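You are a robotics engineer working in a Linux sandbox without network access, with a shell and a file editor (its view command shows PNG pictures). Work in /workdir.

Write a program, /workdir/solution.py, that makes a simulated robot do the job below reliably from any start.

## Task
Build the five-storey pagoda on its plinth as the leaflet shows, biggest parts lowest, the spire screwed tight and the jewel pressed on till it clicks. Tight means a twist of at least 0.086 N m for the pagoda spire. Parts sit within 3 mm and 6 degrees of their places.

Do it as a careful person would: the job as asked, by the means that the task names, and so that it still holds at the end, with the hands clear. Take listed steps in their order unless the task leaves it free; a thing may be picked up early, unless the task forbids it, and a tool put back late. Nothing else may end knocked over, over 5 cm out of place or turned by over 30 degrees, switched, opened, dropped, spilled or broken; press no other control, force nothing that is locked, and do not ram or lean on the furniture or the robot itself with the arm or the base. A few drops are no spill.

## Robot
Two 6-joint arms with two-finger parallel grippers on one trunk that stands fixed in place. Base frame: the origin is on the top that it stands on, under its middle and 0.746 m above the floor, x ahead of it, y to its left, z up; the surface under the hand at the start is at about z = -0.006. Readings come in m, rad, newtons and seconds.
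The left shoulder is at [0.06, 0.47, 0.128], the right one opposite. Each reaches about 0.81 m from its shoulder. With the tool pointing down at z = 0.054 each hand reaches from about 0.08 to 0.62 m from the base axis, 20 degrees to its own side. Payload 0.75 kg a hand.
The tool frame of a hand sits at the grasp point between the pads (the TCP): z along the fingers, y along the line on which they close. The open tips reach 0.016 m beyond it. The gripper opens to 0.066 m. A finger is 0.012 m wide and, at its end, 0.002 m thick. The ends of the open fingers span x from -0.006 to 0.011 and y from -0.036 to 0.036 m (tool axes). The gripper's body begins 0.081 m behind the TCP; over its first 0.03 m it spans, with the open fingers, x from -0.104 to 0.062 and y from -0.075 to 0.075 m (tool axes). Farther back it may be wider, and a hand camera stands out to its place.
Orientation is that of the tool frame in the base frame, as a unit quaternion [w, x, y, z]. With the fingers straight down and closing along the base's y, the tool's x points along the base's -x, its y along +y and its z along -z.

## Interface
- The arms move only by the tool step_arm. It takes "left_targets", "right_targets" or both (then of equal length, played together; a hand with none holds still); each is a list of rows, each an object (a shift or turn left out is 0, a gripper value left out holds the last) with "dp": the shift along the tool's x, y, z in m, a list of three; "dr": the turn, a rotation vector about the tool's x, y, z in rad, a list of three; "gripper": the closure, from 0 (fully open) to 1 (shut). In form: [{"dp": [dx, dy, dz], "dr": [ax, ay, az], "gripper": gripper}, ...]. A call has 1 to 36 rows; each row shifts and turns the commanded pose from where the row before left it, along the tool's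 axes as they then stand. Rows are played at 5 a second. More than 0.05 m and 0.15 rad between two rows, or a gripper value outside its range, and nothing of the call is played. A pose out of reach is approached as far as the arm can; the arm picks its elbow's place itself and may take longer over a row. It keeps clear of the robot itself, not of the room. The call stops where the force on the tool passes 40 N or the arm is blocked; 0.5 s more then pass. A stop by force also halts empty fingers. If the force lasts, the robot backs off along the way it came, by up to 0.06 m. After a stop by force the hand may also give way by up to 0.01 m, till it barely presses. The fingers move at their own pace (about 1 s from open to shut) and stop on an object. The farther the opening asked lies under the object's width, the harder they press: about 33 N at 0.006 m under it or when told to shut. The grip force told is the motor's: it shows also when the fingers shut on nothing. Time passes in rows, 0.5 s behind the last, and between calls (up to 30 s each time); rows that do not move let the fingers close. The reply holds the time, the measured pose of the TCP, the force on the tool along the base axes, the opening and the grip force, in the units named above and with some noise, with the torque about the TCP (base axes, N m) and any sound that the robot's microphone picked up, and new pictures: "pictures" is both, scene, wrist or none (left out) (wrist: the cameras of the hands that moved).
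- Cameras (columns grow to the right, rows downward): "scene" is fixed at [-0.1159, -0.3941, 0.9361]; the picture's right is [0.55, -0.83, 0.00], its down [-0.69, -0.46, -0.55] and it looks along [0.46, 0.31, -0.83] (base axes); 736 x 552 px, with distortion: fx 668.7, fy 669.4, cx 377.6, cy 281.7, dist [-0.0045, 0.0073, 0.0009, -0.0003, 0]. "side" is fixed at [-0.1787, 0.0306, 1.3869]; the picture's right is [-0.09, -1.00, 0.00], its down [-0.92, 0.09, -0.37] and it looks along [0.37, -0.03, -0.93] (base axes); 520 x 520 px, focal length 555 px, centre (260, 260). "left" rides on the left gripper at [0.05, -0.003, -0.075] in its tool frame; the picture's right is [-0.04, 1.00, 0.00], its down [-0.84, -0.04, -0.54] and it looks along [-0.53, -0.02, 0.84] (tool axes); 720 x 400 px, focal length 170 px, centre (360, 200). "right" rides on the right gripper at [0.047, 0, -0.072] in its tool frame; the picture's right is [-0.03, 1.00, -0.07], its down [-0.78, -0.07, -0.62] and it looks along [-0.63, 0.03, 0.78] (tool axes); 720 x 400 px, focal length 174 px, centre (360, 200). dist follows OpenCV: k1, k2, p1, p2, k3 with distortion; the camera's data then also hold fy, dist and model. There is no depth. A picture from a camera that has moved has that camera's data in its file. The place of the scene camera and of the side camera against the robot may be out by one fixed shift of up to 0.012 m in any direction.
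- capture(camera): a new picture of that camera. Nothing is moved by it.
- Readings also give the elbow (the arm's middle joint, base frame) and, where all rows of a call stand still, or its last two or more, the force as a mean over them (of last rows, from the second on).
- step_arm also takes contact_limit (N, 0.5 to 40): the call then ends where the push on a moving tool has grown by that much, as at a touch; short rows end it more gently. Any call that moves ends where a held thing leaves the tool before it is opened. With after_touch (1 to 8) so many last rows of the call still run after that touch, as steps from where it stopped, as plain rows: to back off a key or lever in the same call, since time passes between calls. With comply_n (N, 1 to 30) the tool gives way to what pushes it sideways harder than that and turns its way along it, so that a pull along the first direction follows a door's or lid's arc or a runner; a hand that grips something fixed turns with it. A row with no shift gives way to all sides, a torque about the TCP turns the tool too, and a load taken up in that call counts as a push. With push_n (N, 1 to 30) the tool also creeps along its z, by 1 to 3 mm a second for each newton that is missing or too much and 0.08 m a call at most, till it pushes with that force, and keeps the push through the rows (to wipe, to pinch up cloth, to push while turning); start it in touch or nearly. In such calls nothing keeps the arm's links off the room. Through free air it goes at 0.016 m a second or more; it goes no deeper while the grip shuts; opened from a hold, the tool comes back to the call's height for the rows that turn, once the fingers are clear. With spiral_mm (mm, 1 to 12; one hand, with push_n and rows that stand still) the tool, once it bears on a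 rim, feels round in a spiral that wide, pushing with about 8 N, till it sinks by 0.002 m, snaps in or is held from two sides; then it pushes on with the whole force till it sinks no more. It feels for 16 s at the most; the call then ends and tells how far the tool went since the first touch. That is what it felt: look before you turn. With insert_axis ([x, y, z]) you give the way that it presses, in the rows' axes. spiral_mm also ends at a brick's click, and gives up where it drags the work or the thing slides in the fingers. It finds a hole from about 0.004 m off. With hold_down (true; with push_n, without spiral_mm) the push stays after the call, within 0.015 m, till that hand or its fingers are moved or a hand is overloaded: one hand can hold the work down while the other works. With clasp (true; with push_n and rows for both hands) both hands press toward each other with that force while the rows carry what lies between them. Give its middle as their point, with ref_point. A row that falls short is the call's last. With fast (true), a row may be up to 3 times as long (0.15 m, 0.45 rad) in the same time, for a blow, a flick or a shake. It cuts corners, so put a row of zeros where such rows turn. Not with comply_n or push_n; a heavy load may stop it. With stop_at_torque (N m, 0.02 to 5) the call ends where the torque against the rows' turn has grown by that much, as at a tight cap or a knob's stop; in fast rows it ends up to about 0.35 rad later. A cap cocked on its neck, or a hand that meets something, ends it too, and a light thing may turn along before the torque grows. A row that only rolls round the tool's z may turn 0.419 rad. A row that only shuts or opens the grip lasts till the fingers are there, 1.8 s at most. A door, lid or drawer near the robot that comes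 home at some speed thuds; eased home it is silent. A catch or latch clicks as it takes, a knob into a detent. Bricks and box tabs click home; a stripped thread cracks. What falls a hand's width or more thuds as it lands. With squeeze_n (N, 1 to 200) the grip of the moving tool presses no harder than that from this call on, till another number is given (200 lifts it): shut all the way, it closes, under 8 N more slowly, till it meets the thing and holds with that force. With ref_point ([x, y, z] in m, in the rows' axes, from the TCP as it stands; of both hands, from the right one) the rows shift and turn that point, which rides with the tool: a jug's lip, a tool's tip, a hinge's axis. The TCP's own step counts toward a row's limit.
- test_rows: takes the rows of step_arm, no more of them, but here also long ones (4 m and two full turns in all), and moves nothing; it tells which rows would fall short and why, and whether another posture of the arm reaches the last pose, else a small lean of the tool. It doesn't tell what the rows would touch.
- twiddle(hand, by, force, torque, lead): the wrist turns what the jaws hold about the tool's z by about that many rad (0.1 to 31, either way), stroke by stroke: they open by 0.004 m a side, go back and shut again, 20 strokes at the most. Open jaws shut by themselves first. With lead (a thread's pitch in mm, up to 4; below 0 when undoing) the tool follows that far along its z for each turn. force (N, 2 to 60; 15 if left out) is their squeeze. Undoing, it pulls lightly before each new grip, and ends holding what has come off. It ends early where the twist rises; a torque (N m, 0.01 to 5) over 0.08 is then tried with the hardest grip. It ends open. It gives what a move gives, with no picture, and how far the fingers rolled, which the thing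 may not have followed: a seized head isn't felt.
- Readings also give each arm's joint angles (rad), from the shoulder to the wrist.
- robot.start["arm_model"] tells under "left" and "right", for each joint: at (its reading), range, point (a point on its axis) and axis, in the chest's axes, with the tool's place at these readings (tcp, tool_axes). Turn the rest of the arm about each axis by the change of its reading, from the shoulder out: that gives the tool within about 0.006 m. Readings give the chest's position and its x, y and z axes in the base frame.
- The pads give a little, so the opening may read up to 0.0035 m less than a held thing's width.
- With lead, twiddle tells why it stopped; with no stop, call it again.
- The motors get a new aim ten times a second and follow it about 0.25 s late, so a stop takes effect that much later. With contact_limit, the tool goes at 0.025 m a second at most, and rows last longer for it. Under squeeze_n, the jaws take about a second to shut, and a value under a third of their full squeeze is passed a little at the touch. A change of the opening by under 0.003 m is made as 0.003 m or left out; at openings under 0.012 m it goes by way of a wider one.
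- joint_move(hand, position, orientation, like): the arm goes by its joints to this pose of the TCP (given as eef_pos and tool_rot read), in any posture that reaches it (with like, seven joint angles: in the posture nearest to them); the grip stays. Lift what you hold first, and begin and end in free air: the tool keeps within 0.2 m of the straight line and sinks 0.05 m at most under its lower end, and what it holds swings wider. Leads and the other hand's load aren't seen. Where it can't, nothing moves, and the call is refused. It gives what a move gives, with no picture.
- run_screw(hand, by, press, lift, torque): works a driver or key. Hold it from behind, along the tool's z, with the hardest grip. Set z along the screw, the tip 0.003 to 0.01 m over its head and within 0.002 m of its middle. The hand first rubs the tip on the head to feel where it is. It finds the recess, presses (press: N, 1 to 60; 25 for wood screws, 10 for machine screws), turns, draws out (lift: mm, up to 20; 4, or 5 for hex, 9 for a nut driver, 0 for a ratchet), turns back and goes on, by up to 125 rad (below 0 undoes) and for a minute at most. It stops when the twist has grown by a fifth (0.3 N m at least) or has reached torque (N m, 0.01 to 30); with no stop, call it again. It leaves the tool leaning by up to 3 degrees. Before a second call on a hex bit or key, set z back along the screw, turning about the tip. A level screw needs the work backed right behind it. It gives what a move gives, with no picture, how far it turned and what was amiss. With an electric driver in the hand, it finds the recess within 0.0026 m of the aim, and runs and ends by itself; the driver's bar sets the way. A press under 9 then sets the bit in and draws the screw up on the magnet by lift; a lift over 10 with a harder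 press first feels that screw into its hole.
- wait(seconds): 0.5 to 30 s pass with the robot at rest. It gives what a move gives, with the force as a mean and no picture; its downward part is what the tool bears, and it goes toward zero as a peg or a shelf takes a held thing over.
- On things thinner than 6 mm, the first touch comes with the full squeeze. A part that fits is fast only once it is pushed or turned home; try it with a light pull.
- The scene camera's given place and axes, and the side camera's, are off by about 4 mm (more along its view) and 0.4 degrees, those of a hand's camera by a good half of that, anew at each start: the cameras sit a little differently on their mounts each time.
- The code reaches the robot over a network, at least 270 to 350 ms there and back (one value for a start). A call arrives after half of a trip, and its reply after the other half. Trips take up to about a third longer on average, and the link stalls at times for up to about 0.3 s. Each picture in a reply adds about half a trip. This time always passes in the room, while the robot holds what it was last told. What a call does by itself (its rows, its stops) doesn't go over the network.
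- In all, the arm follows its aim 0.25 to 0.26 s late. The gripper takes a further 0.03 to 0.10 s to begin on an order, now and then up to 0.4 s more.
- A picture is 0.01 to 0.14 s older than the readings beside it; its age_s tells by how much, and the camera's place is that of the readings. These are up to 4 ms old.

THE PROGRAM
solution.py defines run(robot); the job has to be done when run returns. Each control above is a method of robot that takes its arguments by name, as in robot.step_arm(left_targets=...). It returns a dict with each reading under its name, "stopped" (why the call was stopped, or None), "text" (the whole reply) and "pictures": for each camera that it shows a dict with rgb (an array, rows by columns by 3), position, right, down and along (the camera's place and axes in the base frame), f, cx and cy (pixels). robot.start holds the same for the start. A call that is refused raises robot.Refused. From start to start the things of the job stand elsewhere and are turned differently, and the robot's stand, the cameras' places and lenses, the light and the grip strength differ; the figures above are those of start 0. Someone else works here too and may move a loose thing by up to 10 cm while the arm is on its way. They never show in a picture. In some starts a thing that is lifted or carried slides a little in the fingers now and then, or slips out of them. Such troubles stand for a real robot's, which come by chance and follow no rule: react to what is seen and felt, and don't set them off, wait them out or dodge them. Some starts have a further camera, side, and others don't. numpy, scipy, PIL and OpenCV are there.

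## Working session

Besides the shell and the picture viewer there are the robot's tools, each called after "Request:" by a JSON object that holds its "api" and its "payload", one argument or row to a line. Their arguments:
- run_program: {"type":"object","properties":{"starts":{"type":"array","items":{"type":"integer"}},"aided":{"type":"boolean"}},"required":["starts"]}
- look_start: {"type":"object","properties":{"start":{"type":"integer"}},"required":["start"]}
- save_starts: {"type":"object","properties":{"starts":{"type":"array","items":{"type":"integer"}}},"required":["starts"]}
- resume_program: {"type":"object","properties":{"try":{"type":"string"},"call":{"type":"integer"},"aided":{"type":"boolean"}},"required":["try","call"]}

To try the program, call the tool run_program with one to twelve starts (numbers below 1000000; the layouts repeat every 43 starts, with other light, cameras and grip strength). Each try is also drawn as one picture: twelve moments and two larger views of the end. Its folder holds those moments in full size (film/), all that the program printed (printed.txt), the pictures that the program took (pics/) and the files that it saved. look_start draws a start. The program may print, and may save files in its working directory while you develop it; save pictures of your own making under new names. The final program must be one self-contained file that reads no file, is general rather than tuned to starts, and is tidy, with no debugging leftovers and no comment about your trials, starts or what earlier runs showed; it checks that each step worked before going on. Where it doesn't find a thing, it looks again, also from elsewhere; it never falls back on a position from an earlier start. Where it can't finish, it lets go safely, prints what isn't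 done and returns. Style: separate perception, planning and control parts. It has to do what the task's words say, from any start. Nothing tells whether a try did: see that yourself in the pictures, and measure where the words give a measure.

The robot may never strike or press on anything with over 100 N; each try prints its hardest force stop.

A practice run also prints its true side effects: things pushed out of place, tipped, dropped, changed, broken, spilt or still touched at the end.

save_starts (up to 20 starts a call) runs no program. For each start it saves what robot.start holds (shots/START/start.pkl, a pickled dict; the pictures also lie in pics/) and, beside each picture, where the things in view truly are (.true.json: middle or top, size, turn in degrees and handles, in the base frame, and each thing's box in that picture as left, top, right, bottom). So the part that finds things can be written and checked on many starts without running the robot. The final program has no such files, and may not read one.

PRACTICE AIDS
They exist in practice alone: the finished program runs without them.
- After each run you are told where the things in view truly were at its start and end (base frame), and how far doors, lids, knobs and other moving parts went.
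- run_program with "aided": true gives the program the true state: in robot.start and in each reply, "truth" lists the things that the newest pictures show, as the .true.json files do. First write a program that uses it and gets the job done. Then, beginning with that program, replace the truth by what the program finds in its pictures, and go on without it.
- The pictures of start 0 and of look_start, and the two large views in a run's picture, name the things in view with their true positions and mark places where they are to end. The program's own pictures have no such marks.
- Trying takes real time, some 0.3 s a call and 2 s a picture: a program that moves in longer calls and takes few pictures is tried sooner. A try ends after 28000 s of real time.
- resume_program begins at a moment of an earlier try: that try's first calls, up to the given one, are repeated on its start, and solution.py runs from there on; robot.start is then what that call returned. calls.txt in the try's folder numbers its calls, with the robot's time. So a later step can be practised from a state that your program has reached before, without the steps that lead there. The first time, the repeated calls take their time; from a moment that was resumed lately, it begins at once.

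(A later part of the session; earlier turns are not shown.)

```bash
cd /workdir && cat src/30_estimate.py src/35_sight.py
```

```text
# ======================================================================================================
# Perception: one filter over the kit's scale, the arms' reading errors and the parts' poses
# ======================================================================================================

GROUND_CELL = 0.002
GROUND = np.moveaxis(np.mgrid[-0.1:0.66:GROUND_CELL, -0.62:0.62:GROUND_CELL], 0, -1)


class Filter:
    """An extended Kalman filter over named vectors and poses. A pose's error is a twist in its own axes."""

    def __init__(self, sizes):
        ends = np.cumsum(list(sizes.values()))
        self.slots = {key: slice(end - size, end) for (key, size), end in zip(sizes.items(), ends)}
        self.values, self.cov = {}, np.zeros((ends[-1], ends[-1]))

    def select(self, key):
        return np.eye(len(self.cov))[self.slots[key]]

    def put(self, key, value, own, slopes=None):
        """Sets a quantity. Its error follows the others' by `slopes` and has the covariance `own` on top."""
        slot = self.slots[key]
        slopes = 0 * self.select(key) if slopes is None else slopes
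        shared = slopes @ self.cov
        self.cov[slot], self.cov[:, slot] = shared, shared.T
        self.cov[slot, slot] = shared @ slopes.T + own
        self.values[key] = value

    def doubt(self, slopes):
        return slopes @ self.cov @ slopes.T

    def update(self, slopes, information, pull):
        gain = self.cov @ slopes.T @ np.linalg.inv(np.eye(len(pull)) + information @ self.doubt(slopes))
        step = gain @ pull
        self.cov = self.cov - gain @ information @ slopes @ self.cov
        carry = np.eye(len(step))
        for key, value in self.values.items():
            slot = self.slots[key]
            if value.ndim == 2:
                self.values[key] = value @ twist(step[slot])
                carry[slot, slot] = adjoint(inverse(twist(step[slot])))
            else:
                self.values[key] = value + step[slot]
        self.cov = carry @ (self.cov + self.cov.T) @ carry.T / 2


class Estimate:
    """Where the hands, their cameras and the parts truly are."""

    ERRORS = {"offset": [0.02, 0.01, 0.015, 0.04, 0.03, 0.04], "base": [0.005] * 3 + [0.004, 0.004, 1e-4]}

    def __init__(self, start):
        sizes = {"scale": 1, **{part: 6 for part in PARTS}}
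        for hand in HANDS:
            sizes.update({(hand, name): len(sd) for name, sd in self.ERRORS.items()})
            sizes.update({(hand, "mount"): 6, (hand, "play"): 6})
        self.filter = Filter(sizes)
        self.values = self.filter.values
        self.links = {hand: Linkage(start, hand) for hand in HANDS}
        self.joints, self.gaps, self.holders, self.tower, self.fastened = {}, {}, {}, [], set()
        self.fixtures = {hand: (ARM_FOOT, shift(link.foot * [1, 1, 0])) for hand, link in self.links.items()}
        self.fixtures["mast"] = MAST, np.eye(4)
        self.felt = np.zeros(GROUND.shape[:2], bool)
        self.conviction = {}  # by how much a part has fitted better than it would end for end
        self.filter.put("scale", np.array([1.02]), np.array([[0.03 ** 2]]))
        self.read(start)
        for hand in HANDS:
            for name, sd in self.ERRORS.items():
                self.filter.put((hand, name), np.zeros(len(sd)), np.diag(sd) ** 2)
            shot = start["pictures"][hand]
            camera = frame_of_axes([shot["right"], shot["down"], shot["along"]], shot["position"])
            mount = inverse(self.links[hand].forward(self.joints[hand])) @ camera
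            self.filter.put((hand, "mount"), mount, spread([1.5, 1.5, 3], 0.25))

    def read(self, reply):
        for hand in HANDS:
            joints = self.links[hand].read(reply)
            kept = np.exp(-2 * norm(joints - self.joints[hand])) if hand in self.joints else 0
            key = hand, "play"  # what the error model misses; it fades as the posture changes
            self.filter.put(key, kept * self.values.get(key, np.zeros(6)), (1 - kept ** 2) * spread(0.35, 0.12),
                            kept * self.filter.select(key))
            self.joints[hand], self.gaps[hand] = joints, reply[f"{hand}_finger_gap"]

    def hear(self, sound):
        """Only the jewel clicks, and only while a hand is at the spire's tip."""
        if ("snap" in sound or "click" in sound) and SPIRE in self.tower:
            tip = apply(self.pose(SPIRE), Z * SPIRE.height)
            if min(norm(self.tool(hand)[:3, 3] - tip) for hand in HANDS) < 0.08:
                self.fastened.add(JEWEL)

    @property
    def scale(self):
        return self.values["scale"][0]

    @property
    def sized(self):
        return np.diag([self.scale] * 3 + [1])

    @property
    def table(self):
        return self.values[PLINTH][2, 3] if PLINTH in self.values else 0.0

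    def boards(self):
        """The boards as shapes: each patch of felt with the rim round it. The arms' mats are as blue."""
        mats = np.any([(np.abs(GROUND - link.foot[:2] + [0.1, 0]) < [0.21, 0.12]).all(-1)
                       for link in self.links.values()], 0)
        (patches, count), shapes = label(binary_erosion(self.felt, iterations=2)), []
        for patch in (patches == 1 + index for index in range(count)):
            if patch.sum() > 30 and mats[patch].mean() < 0.5:
                outline = cv2.convexHull(np.float32(GROUND[patch]))
                rim = np.array(square((19.5, -20), (19.5, 0))) @ turn(-Z * cv2.minAreaRect(outline)[2] * DEG)
                top = np.insert(outline, 2, self.table + BOARD_HEIGHT, axis=2) / MM
                shapes.append(Shape([((top + rim).reshape(-1, 3), FELT)]))
        return shapes

    def plates(self):
        """The plates that the arms stand on, as shapes."""
        return [Shape([(FOOT_PLATE + (link.foot + self.values[hand, "base"][:3]) * [1, 1, 0] / MM, ROBOT)])
                for hand, link in self.links.items()]

    def held_by(self, hand):
        return next((part for part, holder in self.holders.items() if holder == hand), None)

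    def known(self):
        return [part for part in PARTS if part in self.values]

    def loose(self):
        return [part for part in self.known() if part not in self.tower and part not in self.holders]

    def tool_and_slopes(self, hand, joints=None):
        joints, select = self.joints[hand] if joints is None else joints, self.filter.select
        pose, by_joint = self.links[hand].jacobian(joints + self.values[hand, "offset"])
        slopes = by_joint @ select((hand, "offset"))
        slopes += adjoint(inverse(pose)) @ select((hand, "base"))
        return (twist(self.values[hand, "base"]) @ pose @ twist(self.values[hand, "play"]),
                slopes + select((hand, "play")))

    def pose_and_slopes(self, key):
        """The pose in the base frame of a part or a camera mount, and how its error follows the state's."""
        own, slopes = self.values[key], self.filter.select(key)
        hand = self.holders.get(key) if key in PARTS else key[0]
        if hand is None:
            return own, slopes
        tool, tool_slopes = self.tool_and_slopes(hand)
        return tool @ own, slopes + adjoint(inverse(own)) @ tool_slopes

    def tool(self, hand, joints=None):
        return self.tool_and_slopes(hand, joints)[0]

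    def pose(self, key):
        return self.pose_and_slopes(key)[0]

    def middle(self, part):
        return apply(self.pose(part), part.shape.middle * self.scale)

    def camera(self, hand):
        return self.pose((hand, "mount"))

    def joints_for(self, hand, tool):
        """The readings at which the hand truly stands at `tool`, or None."""
        goal = inverse(twist(self.values[hand, "base"])) @ tool @ inverse(twist(self.values[hand, "play"]))
        true = self.links[hand].solve(goal)
        return None if true is None else true - self.values[hand, "offset"]

    def sighting(self, hand, part):
        """The pose in which a hand's camera should see a part, and how its error follows the state's."""
        camera, camera_slopes = self.pose_and_slopes((hand, "mount"))
        pose, slopes = self.pose_and_slopes(part)
        seen = inverse(camera) @ pose
        slopes = slopes - adjoint(inverse(seen)) @ camera_slopes
        slopes[:3] += inverse(seen)[:3, 3:] / self.scale @ self.filter.select("scale")
        return seen, slopes

    def weigh(self, fit, slopes, noise):
        """Softens a fit's evidence by the noise of the shape models. Gives it with its surprise (chi squared)."""
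        soften = np.linalg.inv(np.eye(6) + fit.information @ noise)
        information, pull = soften @ fit.information, soften @ fit.pull
        doubt = self.filter.doubt(slopes) + 1e-3 * noise
        tight, loose = (np.linalg.inv(information + np.linalg.inv(cov)) for cov in (doubt, doubt + spread(5, 10)))
        return information, pull, pull @ (loose - tight) @ pull

    def locate(self, part, pose):
        """Notes a newly found part. The plinth stands level on the table and begins the tower."""
        self.holders.pop(part, None)
        self.conviction[part] = 0.0
        if part is PLINTH:
            level = frame(turn(Z * heading(pose[:, 0])), [*pose[:2, 3], self.table])
            self.filter.put(part, level, spread([50, 50, 10], [0.1, 0.1, 30]))
            self.tower = [part]
        else:
            self.filter.put(part, pose, spread(10, 15))

    def rest(self, part):
        """Draws a small part, whose distance pictures tell poorly, onto the table or the board that it lies on."""
        pose, slopes = self.pose_and_slopes(part)
        rise = pose[2, :3] @ (adjoint(shift(-part.shape.middle)) @ slopes)[:3] - self.filter.select(PLINTH)[2]
        on_board = distance_to(self.boards(), [[*self.middle(part)[:2], self.table]]) < 0.003
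        gap = self.table + BOARD_HEIGHT * on_board - apply(pose @ self.sized, part.shape.points)[:, 2].min()
        if abs(gap) < max(5 * MM, 3 * np.sqrt(self.filter.doubt(rise))):
            self.filter.update(rise[None], np.eye(1) / (0.4 * MM) ** 2, gap / (0.4 * MM) ** 2)

    def loosen(self, part, own):
        self.filter.put(part, self.values[part], own, self.filter.select(part))

    def unsettle(self, part):
        if part in self.tower:
            self.shake_tower(slide=50)
        else:
            self.loosen(part, spread(10, 15))

    def forget(self, part):
        self.holders.pop(part, None)
        self.values.pop(part, None)

    def attach(self, part, hand, in_hand):
        """Notes that a hand holds a part. Of the small jewel the distance from the camera is least sure."""
        view = unit(apply(in_hand, part.shape.middle) - self.values[hand, "mount"][:3, 3])
        own, back = spread([0.7, 0.3, 0.7], [1, 1.5, 0.7]), adjoint(inverse(in_hand))
        own[:3, :3] += np.outer(view, view) * (1.8 * MM) ** 2 * (part is JEWEL)
        self.filter.put(part, in_hand, back @ own @ back.T)
        self.holders[part] = hand
        self.fastened.discard(part)

    def let_slide(self, hand):
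        """Allows for a held part having crept along the pads."""
        part = self.held_by(hand)
        if part:
            back = adjoint(inverse(self.values[part]) @ shift(0.01 * Z))
            self.loosen(part, back @ spread([0.3, 0.02, 0.3], [0.05, 0.5, 0.05]) @ back.T)

    def release(self, part, own):
        pose, slopes = self.pose_and_slopes(part)
        self.holders.pop(part)
        self.filter.put(part, pose, own, slopes)

    def expect_on_tower(self, part, own):
        """Supposes that a part rests on the tower's top, give or take the covariance `own`."""
        pose, slopes = self.pose_and_slopes(self.tower[-1])
        resting = self.seat() @ shift(Z * part.proud)
        self.filter.put(part, resting, own, adjoint(inverse(resting) @ pose) @ slopes)

    def count_in(self, part):
        """Adds a part to the tower if it has been seen where it belongs."""
        off = inverse(self.seat()) @ self.pose(part)
        if norm(apply(off, part.shape.middle)[:2]) < 2.5 * MM and abs(off[2, 3] - part.proud) < 3 * MM:
            self.expect_on_tower(part, spread([0.3, 0.3, 1 if part.round else 0.3], 0.5))
            self.tower.append(part)
        return part in self.tower

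    def daylight(self, part):
        """How far a part of the tower stands over its seat."""
        under = self.tower[self.tower.index(part) - 1]
        return self.pose(part)[2, 3] - self.pose(under)[2, 3] - under.seat * self.scale

    def shake_tower(self, slide=1.0, wind=0.5):
        """Allows for the tower having slid as a whole under a touch, and for the play in each of its joints."""
        for level, base in enumerate(self.tower):
            push = sum(self.filter.select(part).T @ adjoint(inverse(self.values[part]) @ self.values[base])
                       for part in self.tower[level:])
            own = (spread([0.15, 0.15, 0.02], [0.03, 0.03, wind]) if level
                   else spread([slide, slide, 0.02], [0.01, 0.01, slide]))
            self.filter.cov += push @ own @ push.T

    def winding(self, part):
        """How far a square part of the tower is turned against the plinth."""
        return wrap(heading(self.pose(part)[:, 0]) - heading(self.pose(PLINTH)[:, 0]), np.pi / 2)

    def wind_tower(self, top):
        """Expects the tower to be wound evenly within its play, with the top roof at the angle `top`."""
        squares = [part for part in self.tower if not part.round]
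        for part, share in zip(squares, np.linspace(0, 1, len(squares))):
            self.values[part] = self.values[part] @ spin(Z * (top * share - self.winding(part)))
        self.shake_tower(wind=0.8)

    def seat(self, yaw=0.0):
        """Where the next part belongs: on the tower's top, square with the plinth but for `yaw`."""
        top = self.tower[-1]
        return frame(turn(Z * (heading(self.pose(PLINTH)[:, 0]) + (0 if top.round else self.winding(top)) + yaw)),
                     apply(self.pose(top), Z * top.seat * self.scale))
# ======================================================================================================
# Perception: following and finding the parts in the hand cameras' pictures
# ======================================================================================================

FINGER_COLOUR, STONE_COLOUR = np.array([30.4, 28.7, 26.8]), np.array([146.0, 146.0, 146.0])
GOOD_FIT = 0.65

Finding = namedtuple("Finding", "merit part fit")


def lattice(count):
    """Points that fill the square from -1 to 1."""
    return np.array(list(itertools.product(np.linspace(-1, 1, count), repeat=2)))


def resting_poses(part, tumbled):
    """The ways in which a part can rest on a level surface, with its middle over the origin."""
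    turns = [turn(Z * yaw * DEG) for yaw in range(0, 1 if part.round else 90, 10)]
    slopes = (90,) if part.round else (90, 122) if tumbled and part.kind == "storey" else ()
    turns += [turn(Z * yaw * DEG) @ turn(Y * slope * DEG) for yaw, slope in box(range(0, 360, 15), slopes)]
    return [frame(rotation, [*-(rotation @ part.shape.middle)[:2], -(part.shape.points @ rotation[2]).min()])
            for rotation in turns]


class Sight:
    """One picture of a hand camera, read against the estimate as it stands."""

    def __init__(self, estimate, hand, picture):
        self.estimate, self.hand, self.picture = estimate, hand, picture
        self.seen = {}

    def things(self, but=()):
        """What stands in front of the camera, as (shape, pose) in its axes."""
        estimate, back = self.estimate, inverse(self.estimate.camera(self.hand))
        return ([(make_fingers(estimate.gaps[hand]), back @ estimate.tool(hand)) for hand in HANDS]
                + [(shape, back @ pose) for shape, pose in estimate.fixtures.values()]
                + [(part.shape, back @ estimate.pose(part) @ estimate.sized)
                   for part in estimate.known() if part not in but])

    def colours_of(self, material, things=None):
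        """The colours of the pixels that should show some material."""
        pixels = (lattice(240) + 1) / 2 * (self.picture.size - 1)
        shown = (self.picture.cast(things or self.things(), pixels)[1] == material).reshape(240, 240)
        return self.picture.colours(pixels.reshape(240, 240, 2))[binary_erosion(shown, iterations=1 if things else 2)]

    def fit_fingers(self):
        """Learns from the fingers' outline how the camera sits on the hand."""
        estimate, key = self.estimate, (self.hand, "mount")
        slopes = -adjoint(estimate.values[key]) @ estimate.filter.select(key)
        fit = self.picture.fit(make_fingers(estimate.gaps[self.hand]), inverse(estimate.values[key]),
                               2 * estimate.filter.doubt(slopes) + spread(0.5, 0.05))
        if fit and fit.quality > GOOD_FIT:
            estimate.filter.update(slopes, *estimate.weigh(fit, slopes, spread(0.3, 0.2))[:2])

    def fit(self, part, start, doubt, others):
        fit = self.picture.fit(part.shape, start, doubt, others, self.estimate.scale)
        if fit and 0.4 < fit.quality < 0.8:
            fit = self.picture.fit(part.shape, fit.pose, doubt, others, self.estimate.scale)
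        return fit if fit and fit.quality > GOOD_FIT and fit.count > (20 if part is JEWEL else 45) else None

    def right_way_round(self, part, fit):
        """For a part whose ends look much alike: the fit, or its reverse if the views so far speak for that."""
        estimate, middle = self.estimate, shift(0.9 * part.shape.middle)
        reverse = self.fit(part, fit.pose @ middle @ spin(X * np.pi) @ inverse(middle),
                           adjoint(middle) @ spread(2, 5) @ adjoint(middle).T, self.things([part]))
        estimate.conviction[part] += fit.quality - (reverse.quality if reverse else 0.55)
        if estimate.conviction[part] > -0.08:
            return fit
        estimate.locate(part, estimate.camera(self.hand) @ reverse.pose)
        return reverse

    def absorb(self, part, fit, may_have_moved=True):
        """Feeds the filter with a fit. A fit far off the estimate is dropped, or shows a move."""
        estimate = self.estimate
        if part is JEWEL and part in estimate.loose():
            fit = self.right_way_round(part, fit)
        expected, slopes = estimate.sighting(self.hand, part)
        gap = inverse(expected) @ fit.pose
        back = adjoint(frame(gap[:3, :3]))
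        information = back @ fit.information @ back.T
        fit = fit._replace(information=information, pull=back @ fit.pull + information @ untwist(gap))
        to_camera = inverse(fit.pose)[:3, 3]
        blur = (0.1 * MM + 0.0012 * norm(to_camera)) * (1.5 if part.round else 1)
        lean = blur / part.shape.radius / DEG
        about_middle = adjoint(shift(part.shape.middle))
        noise = about_middle @ spread(blur / MM, [lean, lean, 90 if part.round else lean]) @ about_middle.T
        noise[:3, :3] += np.outer(to_camera, to_camera) * (blur / part.shape.radius) ** 2
        information, pull, surprise = estimate.weigh(fit, slopes, noise)
        if surprise > 30:
            if fit.quality < 0.7 or not may_have_moved:
                return
            estimate.unsettle(part)
            slopes = estimate.sighting(self.hand, part)[1]
        estimate.filter.update(slopes, information, pull)
        self.seen[part] = fit.quality, surprise

    def follow(self, part, may_have_moved):
        """Looks for a part where it is expected."""
        expected, slopes = self.estimate.sighting(self.hand, part)
        middle = apply(expected, part.shape.middle)
        if (norm(middle) > min(0.45, 0.1 + 10 * part.shape.radius)
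                or not self.picture.contains(self.picture.project(middle))):
            return
        others, about_middle = self.things([part]), adjoint(shift(part.shape.middle))
        for slack in [spread(0.7, 1.5), spread(4, 10)][:1 + may_have_moved]:
            doubt = 2 * self.estimate.filter.doubt(slopes) + about_middle @ slack @ about_middle.T
            fit = self.fit(part, expected, doubt, others)
            if fit:
                self.absorb(part, fit, may_have_moved)
                return

    def follow_all(self, focus=()):
        eye = self.estimate.camera(self.hand)[:3, 3]
        for part in sorted(self.estimate.known(),
                           key=lambda part: norm(self.estimate.pose(part)[:3, 3] - eye) / part.shape.radius):
            self.follow(part, part in focus)

    def misses_tower(self):
        """Whether the tower's top should show well, and yet neither the tower's edges nor its red are there."""
        tower = self.estimate.tower
        expected = self.estimate.sighting(self.hand, tower[-1])[0]
        if set(tower) & set(self.seen) or self.picture.exposure(tower[-1].bulk, expected, self.things(tower)) < 0.6:
            return False
        reds = likeness(self.colours_of(RED, [(tower[-1].shape, expected @ self.estimate.sized)]), 0)[:, RED]
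        return reds.sum() <= 0.15 * len(reds)

    def ground_view(self, height, but=()):
        """The picture laid onto the ground cells at some height: their colours, and which of them it shows
        with no known thing in the way."""
        camera = self.estimate.camera(self.hand)
        places = np.dstack([GROUND, np.full(GROUND.shape[:2], height)])
        seen = apply(inverse(camera), places)
        pixels = self.picture.project(seen)
        free = (self.picture.contains(pixels, 2) & (seen[..., 2] > 0.02)
                & (norm(GROUND - camera[:2, 3], axis=2) < min(0.3, 1.3 * (camera[2, 3] - height))))
        free[free] = np.isinf(self.picture.cast(self.things(but), pixels[free])[0])
        return self.picture.colours(pixels), binary_erosion(free, iterations=2)

    def map_boards(self):
        colours, free = self.ground_view(self.estimate.table + BOARD_HEIGHT)
        self.estimate.felt[free] = likeness(colours[free], 0)[:, FELT] > 0.5

    def table_warmths(self):
        colours, free = self.ground_view(self.estimate.table)
        suits = likeness(colours[free], 0)
        return warmth_of(colours[free][suits[:, [RED, FELT, PAPER, ROBOT]].max(1, initial=0) < 0.3])

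    def spots(self, part, but=()):
        """Places that look like this kind of part and that no known thing explains, best first."""
        height = self.level_of(part) + (0.005 if part.round else 0.02)
        size, least = (0.0045, 0.18) if part is JEWEL else (0.014, 0.12)
        colours, free = self.ground_view(height, but)

        def blurred(values, blur):
            image = np.zeros(free.shape, np.float32)
            image[free] = values
            return gaussian_filter(image, blur / GROUND_CELL)

        warmths = np.maximum(warmth_of(colours[free]), self.picture.table_warmth)
        suits = likeness(colours[free], blurred(warmths, 3 * size)[free] / blurred(1, 3 * size)[free]).T
        if part is PLINTH:
            stone_ring = 1.4 * blurred(suits[STONE], 0.027) - 0.9 * blurred(suits[STONE], 0.009)
            response = 1.5 * stone_ring * blurred(suits[WOOD], 0.009)
        else:
            response = blurred(suits[BRASS if part.round else RED], size)
        peaks = (response == maximum_filter(response, 13)) & (response > least)
        return [np.r_[place, height] for place in GROUND[peaks][np.argsort(-response[peaks])][:8]]

    def level_of(self, part):
        """About how high a part's foot is: in the tower, or else on the table or on a board."""
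        if part in self.estimate.tower:
            return self.estimate.pose(part)[2, 3]
        return self.estimate.table + (0 if part is PLINTH else 0.6 * BOARD_HEIGHT)

    def match(self, part, pose, others, reach):
        """Slides a part's silhouette over the picture to where its colours suit best: (score, pose there)."""
        picture, back = self.picture, inverse(self.estimate.camera(self.hand))
        seen = back @ pose @ self.estimate.sized
        corners = picture.project(apply(seen, part.bulk.points))
        pixels = corners.min(0) + (lattice(24) + 1) / 2 * np.ptp(corners, axis=0)
        material = picture.cast([(part.shape, seen)], pixels)[1]
        shown = (material != ROOM) & picture.contains(pixels) & np.isinf(picture.cast(others, pixels)[0])
        slides = np.c_[lattice(15), np.zeros(225)] * reach
        middles = picture.project(apply(back, apply(pose, part.shape.middle) + slides))
        suits = picture.suits_at(pixels[shown] + (middles - middles[112])[:, None], material[shown])
        weights = np.where(np.isin(material[shown], (TILE, STONE)), 0.25, 1)
        scores = (suits - 0.4) @ weights * np.prod(np.ptp(corners, axis=0))
        return scores.max(), shift(slides[scores.argmax()]) @ pose

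    def recognise(self, spot, parts, but=()):
        """Which of the parts lies at a spot: a finding, or None."""
        estimate, others = self.estimate, self.things(but)
        camera, camera_slopes = estimate.pose_and_slopes((self.hand, "mount"))
        level, findings = self.level_of(parts[0]), []
        for part in parts:
            matches = [(0, shift([*spot[:2], level]) @ pose) for pose in resting_poses(part, len(parts) == 1)]
            for reach, kept in (0.032 if part is SPIRE else 0.012, 8), (0.004, 6 if part is JEWEL else 2):
                matches = sorted((self.match(part, pose, others[:2], reach) for _, pose in matches),
                                 key=lambda entry: -entry[0])[:kept]
            for score, pose in matches:
                start, back = inverse(camera) @ pose, adjoint(frame(pose[:3, :3].T, part.shape.middle))
                if score <= 0 or self.picture.exposure(part.bulk, start, others) < (0.5 if part is PLINTH else 0.8):
                    continue
                doubt = (back @ spread(4, [6, 6, 10]) @ back.T
                         + estimate.filter.doubt(adjoint(inverse(start)) @ camera_slopes) / 4)
                fit = self.fit(part, start, doubt, others)
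                if fit:
                    found = camera @ fit.pose
                    lowest = apply(found @ estimate.sized, part.shape.points)[:, 2].min()
                    foot = (lowest + found[2, 3]) / 2 if found[2, 2] > 0.9 else lowest
                    off = (foot - level) / (0.004 + np.sqrt(np.trace(doubt[:3, :3]) - 3 * 0.004 ** 2))
                    findings.append(Finding(fit.quality - 0.02 * off ** 2, part, fit))
        if not findings:
            return None
        kind = max(findings, key=lambda finding: finding.fit.count * (finding.fit.quality - 0.5)).part.kind
        best = max((finding for finding in findings if finding.part.kind == kind), key=lambda finding: finding.merit)
        return best if best.merit > (0.64 if best.part is SPIRE else 0.7) else None

    def search(self, parts, doubted=()):
        """Looks for those of some parts, all of one look, that aren't seen yet, at the spots that no other
        known thing explains but the doubted ones."""
        estimate, parts = self.estimate, [part for part in parts if part not in self.seen]
        but = [*parts, *doubted]
        findings = [self.recognise(spot, parts, but) for spot in (self.spots(parts[0], but) if parts else ())]
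        for _, part, fit in sorted(filter(None, findings), key=lambda finding: -finding.merit):
            found = estimate.camera(self.hand) @ fit.pose
            rivals = [other for other in estimate.loose()
                      if norm(estimate.middle(other) - apply(found, part.shape.middle)) < 0.015]
            if part in self.seen or set(rivals) & set(self.seen):
                continue
            for rival in rivals:
                estimate.forget(rival)
            if part in estimate.tower:
                yaw = heading((inverse(found) @ estimate.pose(part))[:, 0])
                fit = self.fit(part, fit.pose @ spin(Z * (yaw - wrap(yaw, np.pi / 2))), spread(1, 1), self.things(but))
            else:
                estimate.locate(part, found)
            if fit:
                self.absorb(part, fit)

    def take_stock(self):
        """Finds the loose storeys and roofs that are new, have been moved, or were taken for others."""
        loose = [part for part in STOREYS + ROOFS if part not in [*self.estimate.tower, *self.estimate.holders]]
        self.search(loose)

    def leaflet_votes(self, stands):
        """How well the picture suits the leaflet at each stand (x, y, yaw): paper inside its rim, none outside."""
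        across, up = np.linspace(-0.19, 0.19, 8), np.linspace(0.15, 0.9, 4)
        marks = np.array(box(across, (0.04, 0.3), (1,)) + box((-0.195, 0.195), up, (1,))
                         + box(across, (-0.06,), (-1,)) + box((-0.23, 0.23), up - 0.1, (-1,)))
        flat = stands[:, :2] @ [[1], [1j]] + np.exp(1j * stands[:, 2:]) * (0.186 * marks[:, 1] + 1j * marks[:, 0])
        heights = self.estimate.table + 0.265 * marks[:, 1].clip(0) + 0 * flat.real
        seen = apply(inverse(self.estimate.camera(self.hand)), np.stack([flat.real, flat.imag, heights], -1))
        pixels = self.picture.project(seen)
        shown = self.picture.contains(pixels) * (1 - self.picture.suits_at(pixels, ROBOT))
        return (shown * (self.picture.suits_at(pixels, PAPER) - 0.45)) @ marks[:, 2]
```

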